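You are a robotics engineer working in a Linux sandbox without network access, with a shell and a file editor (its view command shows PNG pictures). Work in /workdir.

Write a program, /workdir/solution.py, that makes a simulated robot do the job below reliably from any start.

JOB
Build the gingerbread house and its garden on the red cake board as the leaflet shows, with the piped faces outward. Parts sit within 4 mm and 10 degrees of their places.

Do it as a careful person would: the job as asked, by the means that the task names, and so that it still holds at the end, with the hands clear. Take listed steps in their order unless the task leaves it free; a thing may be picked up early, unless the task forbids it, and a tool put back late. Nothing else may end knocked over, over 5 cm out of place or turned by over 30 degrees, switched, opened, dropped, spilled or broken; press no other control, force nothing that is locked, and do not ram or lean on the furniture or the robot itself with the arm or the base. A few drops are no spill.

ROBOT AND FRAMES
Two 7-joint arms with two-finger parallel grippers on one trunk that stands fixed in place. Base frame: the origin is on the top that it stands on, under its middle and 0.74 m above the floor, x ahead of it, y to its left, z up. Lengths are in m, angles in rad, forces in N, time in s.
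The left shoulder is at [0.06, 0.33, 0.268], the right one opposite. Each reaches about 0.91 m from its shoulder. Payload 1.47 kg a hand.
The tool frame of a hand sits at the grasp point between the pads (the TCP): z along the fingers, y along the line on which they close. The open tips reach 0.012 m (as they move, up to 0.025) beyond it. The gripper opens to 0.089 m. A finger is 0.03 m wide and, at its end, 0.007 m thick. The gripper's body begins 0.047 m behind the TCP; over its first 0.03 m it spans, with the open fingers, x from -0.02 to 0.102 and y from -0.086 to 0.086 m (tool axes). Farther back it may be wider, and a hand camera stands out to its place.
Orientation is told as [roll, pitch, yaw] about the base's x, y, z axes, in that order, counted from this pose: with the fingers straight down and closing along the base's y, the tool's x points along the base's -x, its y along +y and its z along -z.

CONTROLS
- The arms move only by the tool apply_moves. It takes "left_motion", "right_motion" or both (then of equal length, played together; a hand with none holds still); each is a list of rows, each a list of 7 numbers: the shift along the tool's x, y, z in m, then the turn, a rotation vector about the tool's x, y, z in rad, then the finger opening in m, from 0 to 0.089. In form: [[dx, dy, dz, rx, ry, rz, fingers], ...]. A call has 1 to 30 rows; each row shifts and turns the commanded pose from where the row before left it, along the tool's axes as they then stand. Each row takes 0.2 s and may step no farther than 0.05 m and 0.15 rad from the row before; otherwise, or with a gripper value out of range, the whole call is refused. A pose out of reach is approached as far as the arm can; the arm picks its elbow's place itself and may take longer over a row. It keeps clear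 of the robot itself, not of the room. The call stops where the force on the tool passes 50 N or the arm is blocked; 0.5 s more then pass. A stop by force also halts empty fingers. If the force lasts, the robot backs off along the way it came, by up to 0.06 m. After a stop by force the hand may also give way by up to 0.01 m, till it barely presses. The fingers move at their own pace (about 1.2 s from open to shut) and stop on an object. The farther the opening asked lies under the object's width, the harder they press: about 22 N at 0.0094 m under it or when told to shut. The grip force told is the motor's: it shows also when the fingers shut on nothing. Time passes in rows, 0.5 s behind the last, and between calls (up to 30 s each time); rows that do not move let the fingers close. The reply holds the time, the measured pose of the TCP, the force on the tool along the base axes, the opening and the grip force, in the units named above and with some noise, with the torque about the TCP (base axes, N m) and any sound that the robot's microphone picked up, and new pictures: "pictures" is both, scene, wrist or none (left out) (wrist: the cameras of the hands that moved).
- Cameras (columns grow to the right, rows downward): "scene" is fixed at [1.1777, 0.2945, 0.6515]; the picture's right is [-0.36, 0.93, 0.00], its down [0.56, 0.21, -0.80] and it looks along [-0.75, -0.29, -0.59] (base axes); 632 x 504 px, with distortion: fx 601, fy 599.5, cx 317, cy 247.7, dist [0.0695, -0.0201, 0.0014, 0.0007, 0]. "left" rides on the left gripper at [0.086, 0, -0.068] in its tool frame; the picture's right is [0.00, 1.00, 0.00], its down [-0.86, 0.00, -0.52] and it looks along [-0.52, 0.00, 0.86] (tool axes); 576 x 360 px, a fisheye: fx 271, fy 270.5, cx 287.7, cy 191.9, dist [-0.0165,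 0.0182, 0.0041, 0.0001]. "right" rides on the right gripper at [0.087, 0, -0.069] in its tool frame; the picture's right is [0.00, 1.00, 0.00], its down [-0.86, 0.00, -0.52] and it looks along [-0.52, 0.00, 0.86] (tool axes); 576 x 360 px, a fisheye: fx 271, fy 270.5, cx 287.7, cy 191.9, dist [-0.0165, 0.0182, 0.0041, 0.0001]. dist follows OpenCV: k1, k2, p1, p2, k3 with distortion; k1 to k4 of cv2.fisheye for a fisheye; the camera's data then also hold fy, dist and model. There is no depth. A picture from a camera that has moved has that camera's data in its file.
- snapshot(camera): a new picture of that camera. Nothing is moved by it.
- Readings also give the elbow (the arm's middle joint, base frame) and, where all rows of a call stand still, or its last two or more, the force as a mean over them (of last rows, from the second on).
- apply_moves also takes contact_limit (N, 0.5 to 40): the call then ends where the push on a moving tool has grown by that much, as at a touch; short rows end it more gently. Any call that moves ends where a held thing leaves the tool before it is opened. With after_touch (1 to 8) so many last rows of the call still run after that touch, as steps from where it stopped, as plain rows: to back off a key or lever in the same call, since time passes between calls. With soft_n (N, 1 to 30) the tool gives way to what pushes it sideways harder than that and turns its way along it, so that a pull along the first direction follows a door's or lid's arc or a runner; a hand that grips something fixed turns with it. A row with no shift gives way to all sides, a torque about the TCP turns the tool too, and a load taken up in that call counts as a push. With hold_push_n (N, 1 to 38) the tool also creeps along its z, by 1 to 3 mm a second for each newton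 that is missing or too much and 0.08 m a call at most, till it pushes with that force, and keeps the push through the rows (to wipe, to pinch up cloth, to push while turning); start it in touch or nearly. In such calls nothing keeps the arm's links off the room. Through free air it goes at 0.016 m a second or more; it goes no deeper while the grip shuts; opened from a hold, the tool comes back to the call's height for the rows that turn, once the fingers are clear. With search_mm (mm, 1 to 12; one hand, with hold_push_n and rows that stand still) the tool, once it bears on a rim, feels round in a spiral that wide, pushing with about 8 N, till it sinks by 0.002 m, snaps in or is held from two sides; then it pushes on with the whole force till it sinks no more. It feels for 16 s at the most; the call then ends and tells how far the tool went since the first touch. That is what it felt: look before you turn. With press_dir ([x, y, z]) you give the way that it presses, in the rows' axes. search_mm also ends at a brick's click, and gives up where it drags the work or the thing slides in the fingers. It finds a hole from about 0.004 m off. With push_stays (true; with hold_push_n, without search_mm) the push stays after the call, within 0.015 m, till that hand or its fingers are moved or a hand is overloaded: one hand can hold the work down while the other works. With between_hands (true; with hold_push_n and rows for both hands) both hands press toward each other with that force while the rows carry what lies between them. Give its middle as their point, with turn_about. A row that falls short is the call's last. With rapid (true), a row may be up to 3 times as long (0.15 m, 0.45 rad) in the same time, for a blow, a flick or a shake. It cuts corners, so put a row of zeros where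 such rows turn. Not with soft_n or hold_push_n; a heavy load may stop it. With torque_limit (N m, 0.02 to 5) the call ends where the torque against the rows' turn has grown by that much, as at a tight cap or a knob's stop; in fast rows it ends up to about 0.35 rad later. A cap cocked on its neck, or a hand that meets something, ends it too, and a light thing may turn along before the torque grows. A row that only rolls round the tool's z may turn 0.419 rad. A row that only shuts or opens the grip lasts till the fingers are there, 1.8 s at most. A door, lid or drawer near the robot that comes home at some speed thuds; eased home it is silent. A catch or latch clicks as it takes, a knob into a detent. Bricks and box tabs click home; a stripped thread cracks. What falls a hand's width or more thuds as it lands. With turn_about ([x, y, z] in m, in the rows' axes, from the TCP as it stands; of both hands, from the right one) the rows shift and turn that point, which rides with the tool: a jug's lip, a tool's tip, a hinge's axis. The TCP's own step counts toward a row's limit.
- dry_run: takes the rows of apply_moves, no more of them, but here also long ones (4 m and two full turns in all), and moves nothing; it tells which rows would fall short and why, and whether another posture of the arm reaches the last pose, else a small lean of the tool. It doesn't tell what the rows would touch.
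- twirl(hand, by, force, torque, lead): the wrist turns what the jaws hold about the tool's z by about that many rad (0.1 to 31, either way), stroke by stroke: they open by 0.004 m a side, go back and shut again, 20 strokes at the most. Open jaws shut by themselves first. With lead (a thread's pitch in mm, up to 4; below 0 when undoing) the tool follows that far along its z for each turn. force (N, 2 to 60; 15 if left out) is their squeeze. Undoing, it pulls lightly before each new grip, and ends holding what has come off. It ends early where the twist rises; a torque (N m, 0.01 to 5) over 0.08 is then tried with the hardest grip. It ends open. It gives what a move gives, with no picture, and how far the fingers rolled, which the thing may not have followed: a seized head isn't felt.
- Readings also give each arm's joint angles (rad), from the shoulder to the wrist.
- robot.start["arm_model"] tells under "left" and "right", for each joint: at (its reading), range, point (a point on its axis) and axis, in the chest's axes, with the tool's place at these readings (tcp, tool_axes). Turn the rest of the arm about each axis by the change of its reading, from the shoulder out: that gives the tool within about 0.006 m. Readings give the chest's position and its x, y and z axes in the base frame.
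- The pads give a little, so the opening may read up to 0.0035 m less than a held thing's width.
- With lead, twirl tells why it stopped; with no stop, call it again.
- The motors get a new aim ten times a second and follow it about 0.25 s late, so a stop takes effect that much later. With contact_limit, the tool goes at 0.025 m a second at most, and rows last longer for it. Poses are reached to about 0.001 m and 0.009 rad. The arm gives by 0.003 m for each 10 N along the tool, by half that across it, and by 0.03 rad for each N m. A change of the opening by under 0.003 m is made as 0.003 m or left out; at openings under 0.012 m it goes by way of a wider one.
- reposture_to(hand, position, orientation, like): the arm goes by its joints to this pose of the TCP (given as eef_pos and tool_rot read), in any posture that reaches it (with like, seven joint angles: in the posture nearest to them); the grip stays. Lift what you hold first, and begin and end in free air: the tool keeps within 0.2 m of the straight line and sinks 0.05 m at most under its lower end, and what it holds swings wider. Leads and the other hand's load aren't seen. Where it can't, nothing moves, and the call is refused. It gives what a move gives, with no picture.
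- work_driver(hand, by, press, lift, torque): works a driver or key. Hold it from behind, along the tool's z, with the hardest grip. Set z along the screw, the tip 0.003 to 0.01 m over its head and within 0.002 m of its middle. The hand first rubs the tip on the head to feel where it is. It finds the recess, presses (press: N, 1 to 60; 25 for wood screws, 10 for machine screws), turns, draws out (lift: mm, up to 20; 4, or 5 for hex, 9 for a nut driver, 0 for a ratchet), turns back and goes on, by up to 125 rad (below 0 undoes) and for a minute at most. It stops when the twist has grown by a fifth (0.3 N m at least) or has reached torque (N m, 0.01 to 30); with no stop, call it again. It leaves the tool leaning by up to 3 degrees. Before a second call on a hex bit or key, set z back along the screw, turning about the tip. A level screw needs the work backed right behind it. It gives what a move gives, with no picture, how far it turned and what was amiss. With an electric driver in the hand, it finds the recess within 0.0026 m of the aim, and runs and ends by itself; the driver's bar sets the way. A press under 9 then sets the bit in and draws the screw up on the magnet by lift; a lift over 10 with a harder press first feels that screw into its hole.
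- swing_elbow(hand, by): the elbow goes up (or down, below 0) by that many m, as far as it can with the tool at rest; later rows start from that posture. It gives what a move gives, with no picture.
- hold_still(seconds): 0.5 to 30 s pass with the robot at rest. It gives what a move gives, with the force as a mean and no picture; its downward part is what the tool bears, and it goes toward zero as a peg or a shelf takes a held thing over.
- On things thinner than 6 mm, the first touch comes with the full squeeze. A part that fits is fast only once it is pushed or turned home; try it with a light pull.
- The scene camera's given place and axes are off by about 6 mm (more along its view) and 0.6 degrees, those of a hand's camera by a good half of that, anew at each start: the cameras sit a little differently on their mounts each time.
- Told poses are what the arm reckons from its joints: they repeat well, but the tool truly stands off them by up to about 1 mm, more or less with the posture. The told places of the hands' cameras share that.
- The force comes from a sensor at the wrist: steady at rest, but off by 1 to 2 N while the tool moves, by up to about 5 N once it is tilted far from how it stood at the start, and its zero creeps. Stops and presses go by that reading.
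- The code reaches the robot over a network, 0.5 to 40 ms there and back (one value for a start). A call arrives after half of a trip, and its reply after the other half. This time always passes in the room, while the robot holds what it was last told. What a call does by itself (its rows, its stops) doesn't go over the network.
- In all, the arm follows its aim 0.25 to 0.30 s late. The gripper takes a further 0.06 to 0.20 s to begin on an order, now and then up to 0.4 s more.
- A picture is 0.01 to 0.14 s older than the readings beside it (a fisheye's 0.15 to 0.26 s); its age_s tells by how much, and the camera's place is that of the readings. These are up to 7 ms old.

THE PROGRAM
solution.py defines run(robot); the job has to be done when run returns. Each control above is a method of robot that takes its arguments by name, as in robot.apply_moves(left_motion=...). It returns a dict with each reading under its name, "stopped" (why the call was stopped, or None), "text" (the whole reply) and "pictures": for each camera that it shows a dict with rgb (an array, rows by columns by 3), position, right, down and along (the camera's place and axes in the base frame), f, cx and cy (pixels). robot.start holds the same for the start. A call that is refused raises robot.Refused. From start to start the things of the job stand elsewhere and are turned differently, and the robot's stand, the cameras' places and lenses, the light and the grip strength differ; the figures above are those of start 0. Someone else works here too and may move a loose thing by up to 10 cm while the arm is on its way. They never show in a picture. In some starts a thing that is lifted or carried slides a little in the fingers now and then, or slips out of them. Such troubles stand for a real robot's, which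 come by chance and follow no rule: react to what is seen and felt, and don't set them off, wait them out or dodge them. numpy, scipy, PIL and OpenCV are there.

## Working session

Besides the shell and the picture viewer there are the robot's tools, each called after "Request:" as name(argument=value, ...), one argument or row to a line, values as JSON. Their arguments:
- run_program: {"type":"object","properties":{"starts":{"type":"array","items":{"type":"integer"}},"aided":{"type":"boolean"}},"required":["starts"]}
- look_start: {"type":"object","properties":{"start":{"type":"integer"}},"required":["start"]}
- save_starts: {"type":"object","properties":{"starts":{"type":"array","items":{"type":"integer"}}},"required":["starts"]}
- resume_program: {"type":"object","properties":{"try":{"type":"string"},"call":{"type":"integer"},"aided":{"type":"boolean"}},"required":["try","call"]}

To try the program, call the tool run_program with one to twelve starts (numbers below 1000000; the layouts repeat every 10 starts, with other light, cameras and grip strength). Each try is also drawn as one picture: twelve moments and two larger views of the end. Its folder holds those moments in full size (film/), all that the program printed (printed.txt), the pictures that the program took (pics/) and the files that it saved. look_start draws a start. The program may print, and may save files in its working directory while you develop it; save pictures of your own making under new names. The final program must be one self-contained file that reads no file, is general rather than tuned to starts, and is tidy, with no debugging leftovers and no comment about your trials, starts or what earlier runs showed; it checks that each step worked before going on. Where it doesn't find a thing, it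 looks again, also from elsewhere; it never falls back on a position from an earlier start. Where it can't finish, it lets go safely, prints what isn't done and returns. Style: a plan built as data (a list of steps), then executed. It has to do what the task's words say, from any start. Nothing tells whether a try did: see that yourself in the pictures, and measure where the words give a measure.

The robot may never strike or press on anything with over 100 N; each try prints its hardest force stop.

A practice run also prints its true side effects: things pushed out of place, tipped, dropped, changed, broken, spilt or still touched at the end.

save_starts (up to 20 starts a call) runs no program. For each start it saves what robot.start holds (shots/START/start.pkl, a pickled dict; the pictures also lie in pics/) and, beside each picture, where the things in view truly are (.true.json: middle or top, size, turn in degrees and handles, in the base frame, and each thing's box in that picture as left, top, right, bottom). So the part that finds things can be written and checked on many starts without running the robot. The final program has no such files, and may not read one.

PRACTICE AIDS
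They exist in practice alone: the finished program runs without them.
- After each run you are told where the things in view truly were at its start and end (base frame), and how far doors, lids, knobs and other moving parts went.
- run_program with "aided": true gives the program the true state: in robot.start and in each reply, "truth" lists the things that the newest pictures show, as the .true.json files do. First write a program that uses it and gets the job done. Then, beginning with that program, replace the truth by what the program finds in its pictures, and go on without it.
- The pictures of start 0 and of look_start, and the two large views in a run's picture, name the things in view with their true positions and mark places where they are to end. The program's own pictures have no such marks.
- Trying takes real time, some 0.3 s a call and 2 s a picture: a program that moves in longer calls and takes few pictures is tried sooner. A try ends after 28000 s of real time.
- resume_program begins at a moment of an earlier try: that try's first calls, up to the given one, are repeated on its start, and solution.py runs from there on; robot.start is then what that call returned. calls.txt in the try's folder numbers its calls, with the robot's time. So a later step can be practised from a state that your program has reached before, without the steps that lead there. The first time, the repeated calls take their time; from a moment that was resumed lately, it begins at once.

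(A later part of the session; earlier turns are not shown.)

Request:
run_program(
  starts=[81,83,86,87,89,90,91,92,93,96,97,98],
  aided=true,
)

```text
start 81: the program ran to its end; ended at 969 s after 574 calls; force stops 0; side effects: none; picture: runs/032_start81/film.png
truly, at the start (base frame, m): red cake board middle [0.417, 0.03, 0.02], turned 44.0 degrees; gingerbread gable middle [0.175, -0.056, 0.058], turned 44.0 degrees; gingerbread gable middle [0.515, 0.268, 0.058], turned 44.0 degrees; gingerbread roof panel middle [0.219, -0.103, 0.043], turned 44.0 degrees; gingerbread roof panel middle [0.56, 0.221, 0.043], turned 44.0 degrees; gingerbread side panel middle [0.286, -0.13, 0.036], turned 44.0 degrees; gingerbread side panel middle [0.583, 0.153, 0.036], turned 44.0 degrees; chocolate door middle [0.143, -0.176, 0.033], turned 44.0 degrees; forked tree biscuit middle [0.213, -0.199, 0.043], turned 44.0 degrees; pointed tree biscuit middle [0.266, -0.239, 0.052], turned 44.0 degrees; gingerbread fence middle [0.334, -0.173, 0.026], turned 44.0 degrees; forked tree biscuit middle [0.655, 0.222, 0.043], turned 44.0 degrees; pointed tree biscuit middle [0.693, 0.168, 0.052], turned 44.0 degrees; gingerbread fence middle [0.624, 0.103, 0.026], turned 44.0 degrees; wafer roll middle [0.531, -0.09, 0.019], turned -46.0 degrees; yellow fruit drop middle [0.386, -0.213, 0.021], turned 44.0 degrees
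truly, at the end (base frame, m): red cake board middle [0.417, 0.03, 0.02], turned 44.0 degrees; gingerbread gable middle [0.418, 0.03, 0.07], turned 43.0 degrees; gingerbread gable middle [0.359, 0.091, 0.07], turned -136.0 degrees; gingerbread roof panel middle [0.365, 0.038, 0.099], turned -47.0 degrees; gingerbread roof panel middle [0.412, 0.083, 0.099], turned 133.0 degrees; gingerbread side panel middle [0.354, 0.028, 0.048], turned -46.0 degrees; gingerbread side panel middle [0.423, 0.092, 0.048], turned 133.0 degrees; chocolate door middle [0.423, 0.024, 0.045], turned 43.0 degrees; forked tree biscuit middle [0.316, -0.009, 0.055], turned 43.0 degrees; pointed tree biscuit middle [0.316, -0.009, 0.064], turned -47.0 degrees; gingerbread fence middle [0.411, -0.094, 0.038], turned 44.0 degrees; forked tree biscuit middle [0.46, 0.13, 0.055], turned 43.0 degrees; pointed tree biscuit middle [0.46, 0.129, 0.064], turned -47.0 degrees; gingerbread fence middle [0.541, 0.03, 0.038], turned 43.0 degrees; wafer roll middle [0.388, 0.06, 0.126], turned -136.0 degrees; yellow fruit drop middle [0.431, -0.024, 0.033], turned 35.0 degrees
@ 475 pick
back left drop: the part is not where it was
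The house and its garden are built.
real 1664 cpu 110

start 83: the program ran to its end; ended at 871 s after 499 calls; force stops 0; side effects: none; picture: runs/032_start83/film.png
truly, at the start (base frame, m): red cake board middle [0.42, 0.032, 0.02], turned 44.0 degrees; gingerbread gable middle [0.179, -0.057, 0.058], turned 44.0 degrees; gingerbread gable middle [0.515, 0.271, 0.058], turned 44.0 degrees; gingerbread roof panel middle [0.224, -0.103, 0.043], turned 44.0 degrees; gingerbread roof panel middle [0.561, 0.225, 0.043], turned 44.0 degrees; gingerbread side panel middle [0.291, -0.129, 0.036], turned 44.0 degrees; gingerbread side panel middle [0.584, 0.157, 0.036], turned 44.0 degrees; chocolate door middle [0.149, -0.177, 0.033], turned 44.0 degrees; forked tree biscuit middle [0.219, -0.199, 0.043], turned 44.0 degrees; pointed tree biscuit middle [0.272, -0.238, 0.052], turned 44.0 degrees; gingerbread fence middle [0.34, -0.172, 0.026], turned 44.0 degrees; forked tree biscuit middle [0.656, 0.227, 0.043], turned 44.0 degrees; pointed tree biscuit middle [0.694, 0.173, 0.052], turned 44.0 degrees; gingerbread fence middle [0.626, 0.107, 0.026], turned 44.0 degrees; wafer roll middle [0.535, -0.086, 0.019], turned -46.0 degrees; yellow fruit drop middle [0.392, -0.212, 0.021], turned 44.0 degrees
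truly, at the end (base frame, m): red cake board middle [0.42, 0.032, 0.02], turned 44.0 degrees; gingerbread gable middle [0.42, 0.032, 0.07], turned 45.0 degrees; gingerbread gable middle [0.361, 0.093, 0.07], turned -136.0 degrees; gingerbread roof panel middle [0.368, 0.039, 0.099], turned -46.0 degrees; gingerbread roof panel middle [0.414, 0.085, 0.099], turned 134.0 degrees; gingerbread side panel middle [0.358, 0.03, 0.048], turned -46.0 degrees; gingerbread side panel middle [0.424, 0.095, 0.048], turned 135.0 degrees; chocolate door middle [0.426, 0.026, 0.045], turned 45.0 degrees; forked tree biscuit middle [0.319, -0.007, 0.055], turned 44.0 degrees; pointed tree biscuit middle [0.319, -0.007, 0.064], turned -46.0 degrees; gingerbread fence middle [0.415, -0.092, 0.038], turned 44.0 degrees; forked tree biscuit middle [0.463, 0.132, 0.055], turned 44.0 degrees; pointed tree biscuit middle [0.463, 0.132, 0.064], turned -46.0 degrees; gingerbread fence middle [0.544, 0.034, 0.038], turned 44.0 degrees; wafer roll middle [0.391, 0.062, 0.126], turned -136.0 degrees; yellow fruit drop middle [0.435, -0.022, 0.033], turned 44.0 degrees
The house and its garden are built.
real 1592 cpu 107

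start 86: the program ran to its end; ended at 968 s after 563 calls; force stops 0; side effects: none; picture: runs/032_start86/film.png
truly, at the start (base frame, m): red cake board middle [0.451, 0.049, 0.02], turned 45.0 degrees; gingerbread gable middle [0.211, -0.044, 0.058], turned 45.0 degrees; gingerbread gable middle [0.541, 0.291, 0.058], turned 45.0 degrees; gingerbread roof panel middle [0.258, -0.09, 0.043], turned 45.0 degrees; gingerbread roof panel middle [0.587, 0.245, 0.043], turned 45.0 degrees; gingerbread side panel middle [0.325, -0.114, 0.036], turned 45.0 degrees; gingerbread side panel middle [0.613, 0.178, 0.036], turned 45.0 degrees; chocolate door middle [0.184, -0.165, 0.033], turned 45.0 degrees; forked tree biscuit middle [0.255, -0.185, 0.043], turned 45.0 degrees; pointed tree biscuit middle [0.308, -0.224, 0.052], turned 45.0 degrees; gingerbread fence middle [0.375, -0.156, 0.026], turned 45.0 degrees; forked tree biscuit middle [0.683, 0.249, 0.043], turned 45.0 degrees; pointed tree biscuit middle [0.722, 0.197, 0.052], turned 45.0 degrees; gingerbread fence middle [0.655, 0.129, 0.026], turned 45.0 degrees; wafer roll middle [0.569, -0.066, 0.019], turned -45.0 degrees; yellow fruit drop middle [0.428, -0.195, 0.021], turned 45.0 degrees
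truly, at the end (base frame, m): red cake board middle [0.451, 0.049, 0.02], turned 45.0 degrees; gingerbread gable middle [0.452, 0.049, 0.07], turned 46.0 degrees; gingerbread gable middle [0.39, 0.109, 0.07], turned -134.0 degrees; gingerbread roof panel middle [0.399, 0.056, 0.098], turned -44.0 degrees; gingerbread roof panel middle [0.443, 0.102, 0.098], turned 136.0 degrees; gingerbread side panel middle [0.389, 0.046, 0.048], turned -44.0 degrees; gingerbread side panel middle [0.454, 0.112, 0.048], turned 135.0 degrees; chocolate door middle [0.457, 0.044, 0.045], turned 46.0 degrees; forked tree biscuit middle [0.35, 0.008, 0.055], turned 45.0 degrees; pointed tree biscuit middle [0.35, 0.008, 0.064], turned -44.0 degrees; gingerbread fence middle [0.449, -0.074, 0.038], turned 45.0 degrees; forked tree biscuit middle [0.491, 0.151, 0.055], turned 45.0 degrees; pointed tree biscuit middle [0.491, 0.151, 0.064], turned -45.0 degrees; gingerbread fence middle [0.575, 0.054, 0.038], turned 45.0 degrees; wafer roll middle [0.422, 0.079, 0.126], turned -134.0 degrees; yellow fruit drop middle [0.467, -0.004, 0.033], turned 45.0 degrees
@ 472 pick
back right drop: the part is not where it was
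@ 489 pick
back right drop: the fingers met something
The house and its garden are built.
real 1773 cpu 113

start 87: the program ran to its end; ended at 1006 s after 569 calls; force stops 0; side effects: none; picture: runs/032_start87/film.png
truly, at the start (base frame, m): red cake board middle [0.391, 0.023, 0.02], turned 43.0 degrees; gingerbread gable middle [0.148, -0.06, 0.058], turned 43.0 degrees; gingerbread gable middle [0.491, 0.26, 0.058], turned 43.0 degrees; gingerbread roof panel middle [0.192, -0.108, 0.043], turned 43.0 degrees; gingerbread roof panel middle [0.536, 0.213, 0.043], turned 43.0 degrees; gingerbread side panel middle [0.259, -0.135, 0.036], turned 43.0 degrees; gingerbread side panel middle [0.558, 0.145, 0.036], turned 43.0 degrees; chocolate door middle [0.115, -0.179, 0.033], turned 43.0 degrees; forked tree biscuit middle [0.185, -0.203, 0.043], turned 43.0 degrees; pointed tree biscuit middle [0.237, -0.244, 0.052], turned 43.0 degrees; gingerbread fence middle [0.307, -0.179, 0.026], turned 43.0 degrees; forked tree biscuit middle [0.631, 0.213, 0.043], turned 43.0 degrees; pointed tree biscuit middle [0.668, 0.159, 0.052], turned 43.0 degrees; gingerbread fence middle [0.599, 0.094, 0.026], turned 43.0 degrees; wafer roll middle [0.504, -0.097, 0.019], turned -47.0 degrees; yellow fruit drop middle [0.358, -0.22, 0.021], turned 43.0 degrees
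truly, at the end (base frame, m): red cake board middle [0.392, 0.023, 0.02], turned 43.0 degrees; gingerbread gable middle [0.392, 0.023, 0.07], turned 44.0 degrees; gingerbread gable middle [0.334, 0.084, 0.07], turned -137.0 degrees; gingerbread roof panel middle [0.34, 0.031, 0.098], turned -47.0 degrees; gingerbread roof panel middle [0.385, 0.076, 0.098], turned 133.0 degrees; gingerbread side panel middle [0.329, 0.021, 0.048], turned -47.0 degrees; gingerbread side panel middle [0.396, 0.086, 0.048], turned 133.0 degrees; chocolate door middle [0.397, 0.017, 0.045], turned 44.0 degrees; forked tree biscuit middle [0.29, -0.014, 0.055], turned 43.0 degrees; pointed tree biscuit middle [0.289, -0.014, 0.064], turned -47.0 degrees; gingerbread fence middle [0.384, -0.1, 0.038], turned 43.0 degrees; forked tree biscuit middle [0.435, 0.122, 0.055], turned 43.0 degrees; pointed tree biscuit middle [0.435, 0.122, 0.064], turned -47.0 degrees; gingerbread fence middle [0.515, 0.022, 0.038], turned 43.0 degrees; wafer roll middle [0.363, 0.053, 0.126], turned 43.0 degrees; yellow fruit drop middle [0.405, -0.031, 0.033], turned 44.0 degrees
@ 137 pick
door: the hand was held up on its way
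@ 153 park
door: reposture_to was refused: it found no way there; nothing moved
The house and its garden are built.
real 1711 cpu 113

start 89: the program ran to its end; ended at 931 s after 538 calls; force stops 0; side effects: none; picture: runs/032_start89/film.png
truly, at the start (base frame, m): red cake board middle [0.426, 0.045, 0.02], turned 45.0 degrees; gingerbread gable middle [0.185, -0.045, 0.058], turned 45.0 degrees; gingerbread gable middle [0.52, 0.285, 0.058], turned 45.0 degrees; gingerbread roof panel middle [0.23, -0.091, 0.043], turned 45.0 degrees; gingerbread roof panel middle [0.565, 0.238, 0.043], turned 45.0 degrees; gingerbread side panel middle [0.297, -0.117, 0.036], turned 45.0 degrees; gingerbread side panel middle [0.589, 0.171, 0.036], turned 45.0 degrees; chocolate door middle [0.156, -0.165, 0.033], turned 45.0 degrees; forked tree biscuit middle [0.226, -0.187, 0.043], turned 45.0 degrees; pointed tree biscuit middle [0.279, -0.226, 0.052], turned 45.0 degrees; gingerbread fence middle [0.346, -0.16, 0.026], turned 45.0 degrees; forked tree biscuit middle [0.661, 0.241, 0.043], turned 45.0 degrees; pointed tree biscuit middle [0.699, 0.188, 0.052], turned 45.0 degrees; gingerbread fence middle [0.631, 0.121, 0.026], turned 45.0 degrees; wafer roll middle [0.542, -0.073, 0.019], turned -45.0 degrees; yellow fruit drop middle [0.399, -0.199, 0.021], turned 45.0 degrees
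truly, at the end (base frame, m): red cake board middle [0.426, 0.045, 0.02], turned 45.0 degrees; gingerbread gable middle [0.426, 0.045, 0.07], turned 45.0 degrees; gingerbread gable middle [0.367, 0.106, 0.07], turned -136.0 degrees; gingerbread roof panel middle [0.373, 0.053, 0.099], turned -46.0 degrees; gingerbread roof panel middle [0.419, 0.098, 0.099], turned 134.0 degrees; gingerbread side panel middle [0.363, 0.043, 0.048], turned -45.0 degrees; gingerbread side panel middle [0.43, 0.107, 0.048], turned 134.0 degrees; chocolate door middle [0.432, 0.039, 0.045], turned 44.0 degrees; forked tree biscuit middle [0.325, 0.005, 0.055], turned 45.0 degrees; pointed tree biscuit middle [0.325, 0.005, 0.064], turned -45.0 degrees; gingerbread fence middle [0.422, -0.079, 0.038], turned 45.0 degrees; forked tree biscuit middle [0.467, 0.146, 0.055], turned 45.0 degrees; pointed tree biscuit middle [0.467, 0.146, 0.064], turned 134.0 degrees; gingerbread fence middle [0.55, 0.047, 0.038], turned 45.0 degrees; wafer roll middle [0.396, 0.075, 0.126], turned -135.0 degrees; yellow fruit drop middle [0.44, -0.008, 0.033], turned 45.0 degrees
@ 466 pick
back right drop: the fingers met something
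The house and its garden are built.
real 1620 cpu 110

start 90: the program ran to its end; ended at 890 s after 494 calls; force stops 0; side effects: none; picture: runs/032_start90/film.png
truly, at the start (base frame, m): red cake board middle [0.458, 0.094, 0.02], turned 45.0 degrees; gingerbread gable middle [0.217, 0.004, 0.058], turned 45.0 degrees; gingerbread gable middle [0.552, 0.334, 0.058], turned 45.0 degrees; gingerbread roof panel middle [0.262, -0.042, 0.043], turned 45.0 degrees; gingerbread roof panel middle [0.597, 0.288, 0.043], turned 45.0 degrees; gingerbread side panel middle [0.329, -0.067, 0.036], turned 45.0 degrees; gingerbread side panel middle [0.621, 0.22, 0.036], turned 45.0 degrees; chocolate door middle [0.187, -0.116, 0.033], turned 45.0 degrees; forked tree biscuit middle [0.258, -0.137, 0.043], turned 45.0 degrees; pointed tree biscuit middle [0.311, -0.177, 0.052], turned 45.0 degrees; gingerbread fence middle [0.378, -0.11, 0.026], turned 45.0 degrees; forked tree biscuit middle [0.693, 0.29, 0.043], turned 45.0 degrees; pointed tree biscuit middle [0.731, 0.237, 0.052], turned 45.0 degrees; gingerbread fence middle [0.663, 0.17, 0.026], turned 45.0 degrees; wafer roll middle [0.573, -0.023, 0.019], turned -45.0 degrees; yellow fruit drop middle [0.431, -0.149, 0.021], turned 45.0 degrees
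truly, at the end (base frame, m): red cake board middle [0.458, 0.094, 0.02], turned 45.0 degrees; gingerbread gable middle [0.458, 0.094, 0.07], turned 45.0 degrees; gingerbread gable middle [0.398, 0.155, 0.07], turned -135.0 degrees; gingerbread roof panel middle [0.405, 0.102, 0.098], turned -46.0 degrees; gingerbread roof panel middle [0.451, 0.147, 0.099], turned 134.0 degrees; gingerbread side panel middle [0.395, 0.092, 0.048], turned -46.0 degrees; gingerbread side panel middle [0.461, 0.157, 0.048], turned 135.0 degrees; chocolate door middle [0.463, 0.088, 0.045], turned 45.0 degrees; forked tree biscuit middle [0.357, 0.055, 0.055], turned 45.0 degrees; pointed tree biscuit middle [0.356, 0.055, 0.064], turned -45.0 degrees; gingerbread fence middle [0.454, -0.029, 0.038], turned 45.0 degrees; forked tree biscuit middle [0.5, 0.195, 0.055], turned 45.0 degrees; pointed tree biscuit middle [0.501, 0.195, 0.064], turned -45.0 degrees; gingerbread fence middle [0.582, 0.097, 0.038], turned 45.0 degrees; wafer roll middle [0.428, 0.124, 0.126], turned 45.0 degrees; yellow fruit drop middle [0.472, 0.041, 0.033], turned 45.0 degrees
@ 460 pick
front right drop: the part is not where it was
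The house and its garden are built.
real 1598 cpu 112

start 91: the program ran to its end; ended at 873 s after 506 calls; force stops 0; side effects: none; picture: runs/032_start91/film.png
truly, at the start (base frame, m): red cake board middle [0.417, 0.03, 0.02], turned 44.0 degrees; gingerbread gable middle [0.175, -0.056, 0.058], turned 44.0 degrees; gingerbread gable middle [0.515, 0.268, 0.058], turned 44.0 degrees; gingerbread roof panel middle [0.219, -0.103, 0.043], turned 44.0 degrees; gingerbread roof panel middle [0.56, 0.221, 0.043], turned 44.0 degrees; gingerbread side panel middle [0.286, -0.13, 0.036], turned 44.0 degrees; gingerbread side panel middle [0.583, 0.153, 0.036], turned 44.0 degrees; chocolate door middle [0.143, -0.176, 0.033], turned 44.0 degrees; forked tree biscuit middle [0.213, -0.199, 0.043], turned 44.0 degrees; pointed tree biscuit middle [0.266, -0.239, 0.052], turned 44.0 degrees; gingerbread fence middle [0.334, -0.173, 0.026], turned 44.0 degrees; forked tree biscuit middle [0.655, 0.222, 0.043], turned 44.0 degrees; pointed tree biscuit middle [0.693, 0.168, 0.052], turned 44.0 degrees; gingerbread fence middle [0.624, 0.103, 0.026], turned 44.0 degrees; wafer roll middle [0.531, -0.09, 0.019], turned -46.0 degrees; yellow fruit drop middle [0.386, -0.213, 0.021], turned 44.0 degrees
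truly, at the end (base frame, m): red cake board middle [0.417, 0.03, 0.02], turned 44.0 degrees; gingerbread gable middle [0.417, 0.03, 0.07], turned 44.0 degrees; gingerbread gable middle [0.358, 0.091, 0.07], turned -136.0 degrees; gingerbread roof panel middle [0.365, 0.038, 0.099], turned -46.0 degrees; gingerbread roof panel middle [0.411, 0.083, 0.099], turned 134.0 degrees; gingerbread side panel middle [0.355, 0.028, 0.048], turned -46.0 degrees; gingerbread side panel middle [0.421, 0.093, 0.048], turned 134.0 degrees; chocolate door middle [0.423, 0.024, 0.045], turned 44.0 degrees; forked tree biscuit middle [0.316, -0.008, 0.055], turned 44.0 degrees; pointed tree biscuit middle [0.316, -0.009, 0.064], turned -46.0 degrees; gingerbread fence middle [0.411, -0.093, 0.038], turned 43.0 degrees; forked tree biscuit middle [0.46, 0.13, 0.055], turned 44.0 degrees; pointed tree biscuit middle [0.459, 0.13, 0.064], turned -46.0 degrees; gingerbread fence middle [0.541, 0.03, 0.038], turned 44.0 degrees; wafer roll middle [0.389, 0.06, 0.126], turned 44.0 degrees; yellow fruit drop middle [0.43, -0.024, 0.033], turned 44.0 degrees
The house and its garden are built.
real 1596 cpu 109

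start 92: the program ran to its end; ended at 939 s after 564 calls; force stops 0; side effects: none; picture: runs/032_start92/film.png
truly, at the start (base frame, m): red cake board middle [0.414, 0.028, 0.02], turned 47.0 degrees; gingerbread gable middle [0.177, -0.073, 0.058], turned 47.0 degrees; gingerbread gable middle [0.498, 0.271, 0.058], turned 47.0 degrees; gingerbread roof panel middle [0.225, -0.117, 0.043], turned 47.0 degrees; gingerbread roof panel middle [0.545, 0.227, 0.043], turned 47.0 degrees; gingerbread side panel middle [0.293, -0.139, 0.036], turned 47.0 degrees; gingerbread side panel middle [0.572, 0.161, 0.036], turned 47.0 degrees; chocolate door middle [0.154, -0.194, 0.033], turned 47.0 degrees; forked tree biscuit middle [0.225, -0.213, 0.043], turned 47.0 degrees; pointed tree biscuit middle [0.279, -0.25, 0.052], turned 47.0 degrees; gingerbread fence middle [0.344, -0.18, 0.026], turned 47.0 degrees; forked tree biscuit middle [0.64, 0.234, 0.043], turned 47.0 degrees; pointed tree biscuit middle [0.681, 0.182, 0.052], turned 47.0 degrees; gingerbread fence middle [0.617, 0.113, 0.026], turned 47.0 degrees; wafer roll middle [0.535, -0.085, 0.019], turned -43.0 degrees; yellow fruit drop middle [0.398, -0.217, 0.021], turned 47.0 degrees
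truly, at the end (base frame, m): red cake board middle [0.414, 0.028, 0.02], turned 47.0 degrees; gingerbread gable middle [0.415, 0.028, 0.07], turned 47.0 degrees; gingerbread gable middle [0.352, 0.085, 0.07], turned -133.0 degrees; gingerbread roof panel middle [0.362, 0.032, 0.099], turned -42.0 degrees; gingerbread roof panel middle [0.405, 0.081, 0.099], turned 138.0 degrees; gingerbread side panel middle [0.352, 0.023, 0.048], turned -43.0 degrees; gingerbread side panel middle [0.415, 0.09, 0.048], turned 137.0 degrees; chocolate door middle [0.42, 0.022, 0.045], turned 48.0 degrees; forked tree biscuit middle [0.315, -0.016, 0.055], turned 47.0 degrees; pointed tree biscuit middle [0.315, -0.016, 0.064], turned -43.0 degrees; gingerbread fence middle [0.415, -0.096, 0.038], turned 47.0 degrees; forked tree biscuit middle [0.451, 0.13, 0.055], turned 47.0 degrees; pointed tree biscuit middle [0.451, 0.13, 0.064], turned -43.0 degrees; gingerbread fence middle [0.538, 0.035, 0.038], turned 47.0 degrees; wafer roll middle [0.384, 0.056, 0.126], turned -133.0 degrees; yellow fruit drop middle [0.432, -0.025, 0.033], turned 47.0 degrees
@ 516 put
front right drop: the hand was held up on its way
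The house and its garden are built.
real 1695 cpu 110

start 93: the program ran to its end; ended at 901 s after 516 calls; force stops 0; side effects: none; picture: runs/032_start93/film.png
truly, at the start (base frame, m): red cake board middle [0.42, 0.032, 0.02], turned 44.0 degrees; gingerbread gable middle [0.179, -0.057, 0.058], turned 44.0 degrees; gingerbread gable middle [0.515, 0.271, 0.058], turned 44.0 degrees; gingerbread roof panel middle [0.224, -0.103, 0.043], turned 44.0 degrees; gingerbread roof panel middle [0.561, 0.225, 0.043], turned 44.0 degrees; gingerbread side panel middle [0.291, -0.129, 0.036], turned 44.0 degrees; gingerbread side panel middle [0.584, 0.157, 0.036], turned 44.0 degrees; chocolate door middle [0.149, -0.177, 0.033], turned 44.0 degrees; forked tree biscuit middle [0.219, -0.199, 0.043], turned 44.0 degrees; pointed tree biscuit middle [0.272, -0.238, 0.052], turned 44.0 degrees; gingerbread fence middle [0.34, -0.172, 0.026], turned 44.0 degrees; forked tree biscuit middle [0.656, 0.227, 0.043], turned 44.0 degrees; pointed tree biscuit middle [0.694, 0.173, 0.052], turned 44.0 degrees; gingerbread fence middle [0.626, 0.107, 0.026], turned 44.0 degrees; wafer roll middle [0.535, -0.086, 0.019], turned -46.0 degrees; yellow fruit drop middle [0.392, -0.212, 0.021], turned 44.0 degrees
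truly, at the end (base frame, m): red cake board middle [0.42, 0.032, 0.02], turned 44.0 degrees; gingerbread gable middle [0.42, 0.032, 0.07], turned 44.0 degrees; gingerbread gable middle [0.361, 0.093, 0.07], turned -136.0 degrees; gingerbread roof panel middle [0.369, 0.039, 0.099], turned -46.0 degrees; gingerbread roof panel middle [0.414, 0.085, 0.099], turned 134.0 degrees; gingerbread side panel middle [0.357, 0.03, 0.048], turned -46.0 degrees; gingerbread side panel middle [0.424, 0.095, 0.048], turned 135.0 degrees; chocolate door middle [0.426, 0.026, 0.045], turned 45.0 degrees; forked tree biscuit middle [0.319, -0.008, 0.055], turned 44.0 degrees; pointed tree biscuit middle [0.319, -0.008, 0.064], turned -46.0 degrees; gingerbread fence middle [0.415, -0.092, 0.038], turned 44.0 degrees; forked tree biscuit middle [0.462, 0.132, 0.055], turned 44.0 degrees; pointed tree biscuit middle [0.462, 0.133, 0.064], turned -46.0 degrees; gingerbread fence middle [0.543, 0.034, 0.038], turned 44.0 degrees; wafer roll middle [0.392, 0.061, 0.126], turned -136.0 degrees; yellow fruit drop middle [0.435, -0.021, 0.033], turned 44.0 degrees
The house and its garden are built.
real 1586 cpu 109

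start 96: the program ran to its end; ended at 865 s after 490 calls; force stops 0; side effects: none; picture: runs/032_start96/film.png
truly, at the start (base frame, m): red cake board middle [0.451, 0.049, 0.02], turned 45.0 degrees; gingerbread gable middle [0.211, -0.044, 0.058], turned 45.0 degrees; gingerbread gable middle [0.541, 0.291, 0.058], turned 45.0 degrees; gingerbread roof panel middle [0.258, -0.09, 0.043], turned 45.0 degrees; gingerbread roof panel middle [0.587, 0.245, 0.043], turned 45.0 degrees; gingerbread side panel middle [0.325, -0.114, 0.036], turned 45.0 degrees; gingerbread side panel middle [0.613, 0.178, 0.036], turned 45.0 degrees; chocolate door middle [0.184, -0.165, 0.033], turned 45.0 degrees; forked tree biscuit middle [0.255, -0.185, 0.043], turned 45.0 degrees; pointed tree biscuit middle [0.308, -0.224, 0.052], turned 45.0 degrees; gingerbread fence middle [0.375, -0.156, 0.026], turned 45.0 degrees; forked tree biscuit middle [0.683, 0.249, 0.043], turned 45.0 degrees; pointed tree biscuit middle [0.722, 0.197, 0.052], turned 45.0 degrees; gingerbread fence middle [0.655, 0.129, 0.026], turned 45.0 degrees; wafer roll middle [0.569, -0.066, 0.019], turned -45.0 degrees; yellow fruit drop middle [0.428, -0.195, 0.021], turned 45.0 degrees
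truly, at the end (base frame, m): red cake board middle [0.451, 0.049, 0.02], turned 45.0 degrees; gingerbread gable middle [0.451, 0.05, 0.07], turned 46.0 degrees; gingerbread gable middle [0.39, 0.11, 0.07], turned -135.0 degrees; gingerbread roof panel middle [0.398, 0.056, 0.099], turned -44.0 degrees; gingerbread roof panel middle [0.444, 0.102, 0.098], turned 136.0 degrees; gingerbread side panel middle [0.389, 0.046, 0.048], turned -45.0 degrees; gingerbread side panel middle [0.454, 0.113, 0.048], turned 135.0 degrees; chocolate door middle [0.457, 0.043, 0.045], turned 46.0 degrees; forked tree biscuit middle [0.351, 0.008, 0.055], turned 45.0 degrees; pointed tree biscuit middle [0.351, 0.008, 0.064], turned -45.0 degrees; gingerbread fence middle [0.449, -0.074, 0.038], turned 45.0 degrees; forked tree biscuit middle [0.491, 0.151, 0.055], turned 46.0 degrees; pointed tree biscuit middle [0.491, 0.151, 0.064], turned -44.0 degrees; gingerbread fence middle [0.575, 0.054, 0.038], turned 46.0 degrees; wafer roll middle [0.421, 0.079, 0.126], turned -134.0 degrees; yellow fruit drop middle [0.467, -0.004, 0.033], turned 45.0 degrees
The house and its garden are built.
real 1648 cpu 105

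start 97: the program ran to its end; ended at 1019 s after 560 calls; force stops 0; side effects: none; picture: runs/032_start97/film.png
truly, at the start (base frame, m): red cake board middle [0.391, 0.023, 0.02], turned 43.0 degrees; gingerbread gable middle [0.148, -0.06, 0.058], turned 43.0 degrees; gingerbread gable middle [0.491, 0.26, 0.058], turned 43.0 degrees; gingerbread roof panel middle [0.192, -0.108, 0.043], turned 43.0 degrees; gingerbread roof panel middle [0.536, 0.213, 0.043], turned 43.0 degrees; gingerbread side panel middle [0.259, -0.135, 0.036], turned 43.0 degrees; gingerbread side panel middle [0.558, 0.145, 0.036], turned 43.0 degrees; chocolate door middle [0.115, -0.179, 0.033], turned 43.0 degrees; forked tree biscuit middle [0.185, -0.203, 0.043], turned 43.0 degrees; pointed tree biscuit middle [0.237, -0.244, 0.052], turned 43.0 degrees; gingerbread fence middle [0.307, -0.179, 0.026], turned 43.0 degrees; forked tree biscuit middle [0.631, 0.213, 0.043], turned 43.0 degrees; pointed tree biscuit middle [0.668, 0.159, 0.052], turned 43.0 degrees; gingerbread fence middle [0.599, 0.094, 0.026], turned 43.0 degrees; wafer roll middle [0.504, -0.097, 0.019], turned -47.0 degrees; yellow fruit drop middle [0.358, -0.22, 0.021], turned 43.0 degrees
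truly, at the end (base frame, m): red cake board middle [0.392, 0.023, 0.02], turned 43.0 degrees; gingerbread gable middle [0.392, 0.023, 0.07], turned 43.0 degrees; gingerbread gable middle [0.334, 0.085, 0.07], turned -136.0 degrees; gingerbread roof panel middle [0.34, 0.031, 0.098], turned -47.0 degrees; gingerbread roof panel middle [0.387, 0.075, 0.098], turned 133.0 degrees; gingerbread side panel middle [0.329, 0.022, 0.048], turned -47.0 degrees; gingerbread side panel middle [0.397, 0.085, 0.048], turned 133.0 degrees; chocolate door middle [0.397, 0.017, 0.045], turned 43.0 degrees; forked tree biscuit middle [0.289, -0.014, 0.055], turned 43.0 degrees; pointed tree biscuit middle [0.29, -0.014, 0.064], turned -47.0 degrees; gingerbread fence middle [0.384, -0.101, 0.038], turned 43.0 degrees; forked tree biscuit middle [0.436, 0.123, 0.055], turned 43.0 degrees; pointed tree biscuit middle [0.436, 0.122, 0.064], turned 133.0 degrees; gingerbread fence middle [0.515, 0.022, 0.038], turned 43.0 degrees; wafer roll middle [0.363, 0.054, 0.126], turned 43.0 degrees; yellow fruit drop middle [0.405, -0.031, 0.033], turned 43.0 degrees
@ 130 pick
door: the hand was held up on its way
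@ 146 park
door: reposture_to was refused: it found no way there; nothing moved
The house and its garden are built.
real 1675 cpu 108

start 98: the program ran to its end; ended at 852 s after 489 calls; force stops 0; side effects: none; picture: runs/032_start98/film.png
truly, at the start (base frame, m): red cake board middle [0.437, 0.067, 0.02], turned 46.0 degrees; gingerbread gable middle [0.199, -0.031, 0.058], turned 46.0 degrees; gingerbread gable middle [0.523, 0.309, 0.058], turned 46.0 degrees; gingerbread roof panel middle [0.246, -0.076, 0.043], turned 46.0 degrees; gingerbread roof panel middle [0.57, 0.264, 0.043], turned 46.0 degrees; gingerbread side panel middle [0.314, -0.099, 0.036], turned 46.0 degrees; gingerbread side panel middle [0.597, 0.198, 0.036], turned 46.0 degrees; chocolate door middle [0.174, -0.152, 0.033], turned 46.0 degrees; forked tree biscuit middle [0.245, -0.172, 0.043], turned 46.0 degrees; pointed tree biscuit middle [0.299, -0.209, 0.052], turned 46.0 degrees; gingerbread fence middle [0.365, -0.14, 0.026], turned 46.0 degrees; forked tree biscuit middle [0.666, 0.27, 0.043], turned 46.0 degrees; pointed tree biscuit middle [0.706, 0.218, 0.052], turned 46.0 degrees; gingerbread fence middle [0.64, 0.149, 0.026], turned 46.0 degrees; wafer roll middle [0.557, -0.047, 0.019], turned -44.0 degrees; yellow fruit drop middle [0.419, -0.178, 0.021], turned 46.0 degrees
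truly, at the end (base frame, m): red cake board middle [0.437, 0.067, 0.02], turned 46.0 degrees; gingerbread gable middle [0.438, 0.066, 0.07], turned 46.0 degrees; gingerbread gable middle [0.376, 0.125, 0.07], turned -133.0 degrees; gingerbread roof panel middle [0.386, 0.071, 0.099], turned -43.0 degrees; gingerbread roof panel middle [0.429, 0.118, 0.099], turned 137.0 degrees; gingerbread side panel middle [0.375, 0.062, 0.048], turned -44.0 degrees; gingerbread side panel middle [0.439, 0.129, 0.048], turned 137.0 degrees; chocolate door middle [0.443, 0.061, 0.045], turned 46.0 degrees; forked tree biscuit middle [0.337, 0.023, 0.055], turned 46.0 degrees; pointed tree biscuit middle [0.337, 0.023, 0.064], turned -44.0 degrees; gingerbread fence middle [0.437, -0.057, 0.038], turned 46.0 degrees; forked tree biscuit middle [0.476, 0.168, 0.055], turned 46.0 degrees; pointed tree biscuit middle [0.476, 0.168, 0.064], turned -44.0 degrees; gingerbread fence middle [0.561, 0.073, 0.038], turned 46.0 degrees; wafer roll middle [0.407, 0.095, 0.126], turned 46.0 degrees; yellow fruit drop middle [0.454, 0.013, 0.033], turned 46.0 degrees
The house and its garden are built.
real 1495 cpu 104
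```

```bash
cd /workdir; Q=1 W=260 ./lr 032_start87 132 160 | grep -v -E 'fit|INSP'; echo; Q=1 W=260 ./lr 032_start92 506 520 | grep -v -E 'fit|INSP'; echo; ./lr 032_start89 462 480 | grep -v INSP; echo; ./lr 032_start86 484 502 | grep -v INSP; grep -c leant runs/032*/log.txt | grep -v :0
```

```text
132 r 28 [-915.7 -376.3 199.5] q [-0.9 0.5 -1. 1.7 0.4 1.2 0.1] F [-0.2 -0.2 0.4] w 88.8 0.0 
133 swing r 0 [-915.5 -376.3 199.8] q [-1.2 0.4 -0.6 1.7 0.2 1.1 0.2] F [-0. 0.1 0.] w 88.8 0.1 
134 repos r 0 [-915.7 -376.2 199.5] q [-1.7 0.3 -0. 1.7 0. 1.1 0.4] F [-0.1 -0.1 -0.] w 88.8 0.0 
135 move left [0. -15.9 37.4 -123.1 123.1 8.6] [0. 0. 0. 0. 0. 0.]
136 repos l 0 [249.9 50.5 170.9] q [0.3 0.3 -0.2 1.8 0.4 1.3 0.7] F [-1.2 -0.3 0.1] w 88.8 0.0 
137 l 20 [-333.8 15.3 132.7] q [1. 0.4 0.4 1.8 -0.1 1.1 0.7] F [-0.3 -0.4 0.4] w 43.6 0.1 {'left hand out of reach, approached as far as the arm can': 'row 20 (row 20: the arm would meet the other arm; short by 0.008 m and 0.017 rad)'}
137 HITCH in pick the hand was held up on its way
138 l 1 [-334.1 15.4 132.7] q [1. 0.4 0.4 1.8 -0.1 1.1 0.7] F [-0.3 -0.4 0.1] w 51.6 0.0 
139 l 1 [-334.1 15.4 132.7] q [1. 0.4 0.4 1.8 -0.1 1.1 0.7] F [-0.3 -0.4 -0.] w 51.6 0.1 
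140 l 7 [-332.7 9.8 172.8] q [1. 0.4 0.4 1.7 -0.1 1.2 0.7] F [-0.3 -0.3 -0.] w 51.6 0.0 
141 l 20 [249.1 53.3 172.7] q [0.2 0.3 -0.2 1.8 0.4 1.3 0.7] F [-1.4 -0.3 0.5] w 88.4 0.0 
142 repos l 0 [248.9 53.4 172.3] q [0.2 0.3 -0.2 1.8 0.4 1.3 0.7] F [-1.4 0.1 0.3] w 88.4 0.1 
143 r 1 [-915.7 -376.3 199.4] q [-1.7 0.3 -0.1 1.7 0. 1.1 0.4] F [0.2 -0.1 0.] w 88.8 0.1 
144 r 1 [-915.7 -376.3 199.4] q [-1.7 0.3 -0.1 1.7 0. 1.1 0.4] F [0.3 0.2 -0.1] w 88.8 0.1 
145 r 7 [-915.3 -376. 240.1] q [-1.7 0.3 -0.1 1.7 0. 1.2 0.4] F [0.1 0. -0.2] w 88.8 0.1 
146 r 29 [-189.4 -194.2 152.7] q [-0.7 -0.4 0.7 2.6 0.7 1.1 1.] F [0.2 0.1 0.3] w 88.8 0.2 
147 repos r 0 [-189.7 -194.1 152.1] q [0.4 -0.4 -0.3 2.7 0.4 0.9 1.3] F [0.3 -0.1 -0.] w 88.8 0.1 
147 STEP door
148 locate 0.1 s 0.7821782178217822 [-339. 42.5 9.9 1.1 -0.3 -4.8]
149 l 20 [-339.4 41.7 160.1] q [0.9 0.1 0.7 2.5 1.1 -0.2 -1.] F [-2.2 1.1 0.2] w 88.4 0.1 
150 l 6 c3 [-339.4 41.2 135.3] q [0.6 0.3 1.1 2.5 1.1 -0.4 -1.1] F [-2.1 0.7 0.4] w 88.4 0.1 
151 locate 0.1 s 0.8068965517241379 [-340. 43.6 9.9 2.7 0.1 -1.1]
151 FOUND door [-340. 43.6 9.9 2.7 0.1 -1.1]
152 r 28 [-916.7 -378. 202.1] q [0.5 -0.6 -2. 1.7 -0.5 1.2 0.7] F [0.2 -0.3 -0.4] w 88.8 0.0 
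153 swing r 0 [-916.5 -378.5 201.9] q [1. -0.3 -2.7 1.7 -0.2 1.1 0.5] F [0.4 -0.1 -0.1] w 88.8 0.0 
153 REFUSED reposture_to was refused: it found no way there; nothing moved
153 HITCH in park reposture_to was refused: it found no way there; nothing moved
154 l 1 [-339.7 41.1 135.3] q [0.6 0.3 1.1 2.5 1.1 -0.4 -1.1] F [-1.9 0.7 0.5] w 88.4 0.0 
155 l 1 [-339.7 41.1 135.3] q [0.6 0.3 1.1 2.5 1.1 -0.4 -1.1] F [-1.9 1. 0.5] w 88.4 0.0 
156 l 7 [-324.8 61.5 167.] q [-0.1 0. 1.8 2.5 1.6 -0.2 -1.4] F [-2.1 0.6 0.2] w 88.4 0.0 
157 l 19 [249.1 49.4 169.7] q [-2.2 -0.5 2.1 1.8 0.7 1.5 0.5] F [-1.2 -0.1 0.6] w 88.4 0.0 
158 swing l 0 [249.5 50.3 170.] q [-2.6 -0.4 2.6 1.8 0.5 1.3 0.7] F [-1.3 -0.1 0.5] w 88.4 0.0 
159 repos l 0 [249.7 50.1 169.6] q [0.3 0.3 -0.2 1.8 0.4 1.3 0.7] F [-1.2 -0.1 0.3] w 88.4 0.1 
160 r 1 [-916.8 -378.2 201.9] q [1. -0.3 -2.7 1.7 -0.2 1.1 0.5] F [0.1 -0.1 -0.2] w 88.8 0.1 

506 l 1 [249.1 -155.2 44.2] q [0.4 0.8 -0.1 1.6 -0.1 0.6 0.5] F [0.8 -0.4 0.5] w 19.2 8.3 
507 l 3 [249.2 -155.3 57.7] q [0.4 0.7 -0.1 1.6 -0.1 0.6 0.5] F [0.8 -0.1 0.1] w 19.2 8.0 
508 l 15 [198.6 -139.9 118.] q [0.5 0.5 -0.1 1.7 -0.1 0.7 0.6] F [1.5 -0.4 -0.] w 15.5 0.0 stopped in row 6 (left hand): the held thing left the tool; the commanded pose is now the measured one 
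509 l 1 [198.6 -139.9 117.9] q [0.5 0.5 -0.1 1.7 -0.1 0.7 0.6] F [1.5 -0.2 0.2] w 15.5 0.0 
510 l 1 [198.6 -139.9 118.] q [0.5 0.5 -0.1 1.7 -0.1 0.7 0.6] F [1.5 -0.3 0.2] w 15.5 0.0 
511 l 1 [198.6 -139.9 118.] q [0.5 0.5 -0.1 1.7 -0.1 0.7 0.6] F [1.3 -0.2 0.2] w 15.5 0.1 
512 l 1 [198.6 -139.9 118.] q [0.5 0.5 -0.1 1.7 -0.1 0.7 0.6] F [1.4 -0.3 0.1] w 15.5 0.1 
513 l 1 [198.6 -139.9 118.] q [0.5 0.5 -0.1 1.7 -0.1 0.7 0.6] F [1.5 0. 0.2] w 15.5 0.1 
514 l 1 [198.6 -139.9 118.] q [0.5 0.5 -0.1 1.7 -0.1 0.7 0.6] F [1.5 -0.1 0.3] w 15.5 0.0 
515 l 1 [198.6 -139.9 118.] q [0.5 0.5 -0.1 1.7 -0.1 0.7 0.6] F [1.4 -0.2 0.3] w 15.5 0.1 
516 l 1 [198.6 -139.9 118.] q [0.5 0.5 -0.1 1.7 -0.1 0.7 0.6] F [1.5 -0.3 0.3] w 15.5 0.0 
516 HITCH in put the hand was held up on its way
517 l 1 [198.6 -139.9 118.] q [0.5 0.5 -0.1 1.7 -0.1 0.7 0.6] F [1.3 -0.3 0.3] w 15.5 0.1 
518 l 1 [198.6 -139.9 118.] q [0.5 0.5 -0.1 1.7 -0.1 0.7 0.6] F [1.5 -0.3 0.1] w 15.5 0.1 
519 l 1 [198.6 -139.9 118.] q [0.5 0.5 -0.1 1.7 -0.1 0.7 0.6] F [1.5 -0.3 0.2] w 15.5 0.1 
520 l 1 [198.6 -139.9 118.] q [0.5 0.5 -0.1 1.7 -0.1 0.7 0.6] F [1.5 -0.3 0.2] w 15.5 0.1 

462 move right [-4.5 0. 35.1 173.9 0. 46.6] [0. 0. 0. 0. 0. 90.]
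463 r 19 [171.6 -154.3 68.5] F [0.7 0.9 -0.2] w 32.9 0.0 
464 r 1 c3 [172. -154.1 70.] F [0.8 0.7 -0.2] w 32.9 0.1 
465 fit [-0. 0.1 -0.1 -0.1 -0. -0.1] | white:0.83/385,0.96/25,0.99/71 purpl:0.88/34,1.00/28,0.57/28
466 r 7 c3 [185. -154.9 47.3] F [1. 0.9 -0.3] w 32.9 0.0 TOUCH row 7 
466 HITCH in pick the fingers met something
467 r 1 [184.6 -155.3 47.2] F [0.7 0.6 0.] w 40.8 0.0 
468 r 1 [184.6 -155.3 47.1] F [0.7 0.9 0.] w 40.8 0.0 
469 r 7 [163.6 -155.1 81.] F [0.8 0.7 -0.2] w 40.8 0.0 
470 r 19 [-190.8 -194.1 151.9] F [1.1 1.1 0.1] w 88.8 0.2 
471 l 1 [249.8 50.1 169.2] F [-1.1 -0.1 -0.3] w 88.8 0.0 
472 l 1 [249.8 50.1 169.2] F [-1.1 -0.2 -0.3] w 88.8 0.1 
473 l 7 [265.1 51.8 206.1] F [-0.7 -0.4 -0.4] w 88.8 0.0 
474 l 3 [250.3 49.6 170.1] F [-0.8 -0.4 -0.1] w 88.8 0.1 
475 repos l 0 [249.6 49.7 169.6] F [-0.8 -0.4 -0.2] w 88.8 0.1 
475 STEP back right drop
476 locate 0.9 s 0.898876404494382 [211.9 -132. 8.9 0.8 1. 5.9]
477 l 13 [212.8 -132.9 126.4] F [-0.6 -0.1 -0.3] w 88.8 0.0 
478 locate 0.0 s 0.9270833333333334 [212. -131.8 9.2 0.7 2.5 -5.7]
478 FOUND purple drop [212. -131.8 9.2 0.7 2.5 -5.7]
479 move left [0. 0. 32.5 166.3 -68.9 -0.] [0. 0. 0. 0. 0. -45.]
480 l 5 [214.1 -131.6 69.] F [-0.8 -0.2 -0.5] w 33.1 0.0 

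484 locate 0.0 s 0.8854166666666666 [211.1 -112.4 10.1 -0. 0.4 -15.1]
484 FOUND purple drop [211.1 -112.4 10.1 -0. 0.4 -15.1]
485 move left [0. -0. 32.5 127.3 -127.3 -0.] [0. 0. 0. 0. 0. 0.]
486 l 7 [212. -112.5 71.2] F [0. 0.1 0.8] w 33.7 0.1 
487 l 1 c3 [211.7 -112.2 70.8] F [-0.3 0.3 0.5] w 33.3 0.0 
488 fit [-0. 0.4 -0.1 0.1 -0.1 -0.1] | white:0.93/259,0.91/397,0.95/212 purpl:0.94/34,0.94/34,0.90/21
489 l 7 c3 [212.2 -113. 44.8] F [-0.2 0.4 1.4] w 33.7 0.6 TOUCH row 7 
489 HITCH in pick the fingers met something
490 l 1 [212.2 -113. 44.7] F [-0.2 0.2 0.7] w 41.5 0.1 
491 l 1 [212.2 -113. 44.8] F [-0.3 0.3 0.8] w 41.5 0.0 
492 l 7 [211.7 -112.4 84.] F [-0.4 0.1 0.5] w 41.5 0.0 
493 l 16 [250.3 50.4 170.8] F [-0.3 0.6 -0.3] w 88.7 0.0 
494 repos l 0 [250.3 50.1 170.7] F [0.1 0.6 0.] w 88.7 0.2 
495 r 1 [-190. -194.4 149.7] F [0.1 -0.3 0.2] w 88.7 0.1 
496 r 1 [-190. -194.4 149.7] F [0.2 -0.2 0.1] w 88.7 0.0 
497 r 7 [-198.9 -206.7 186.8] F [0.2 -0.1 -0.] w 88.7 0.0 
498 r 3 [-189.4 -194.7 150.7] F [0.1 -0.4 0.5] w 88.7 0.0 
498 STEP back right drop
499 locate 0.0 s 0.8969072164948454 [210.9 -112.3 9.8 -0.2 0.5 -14.6]
500 l 13 [211.8 -111.7 124.9] F [-0.5 0.6 0.8] w 88.7 0.0 
501 locate 0.0 s 0.8541666666666666 [211.1 -112.3 9.9 -0.6 0.3 -15.2]
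501 FOUND purple drop [211.1 -112.3 9.9 -0.6 0.3 -15.2]
502 move left [-3.2 3.2 35.1 151.2 -62.6 40.5] [0. 0. 0. -0. -0. -180.]
runs/032_start86/log.txt:2
```

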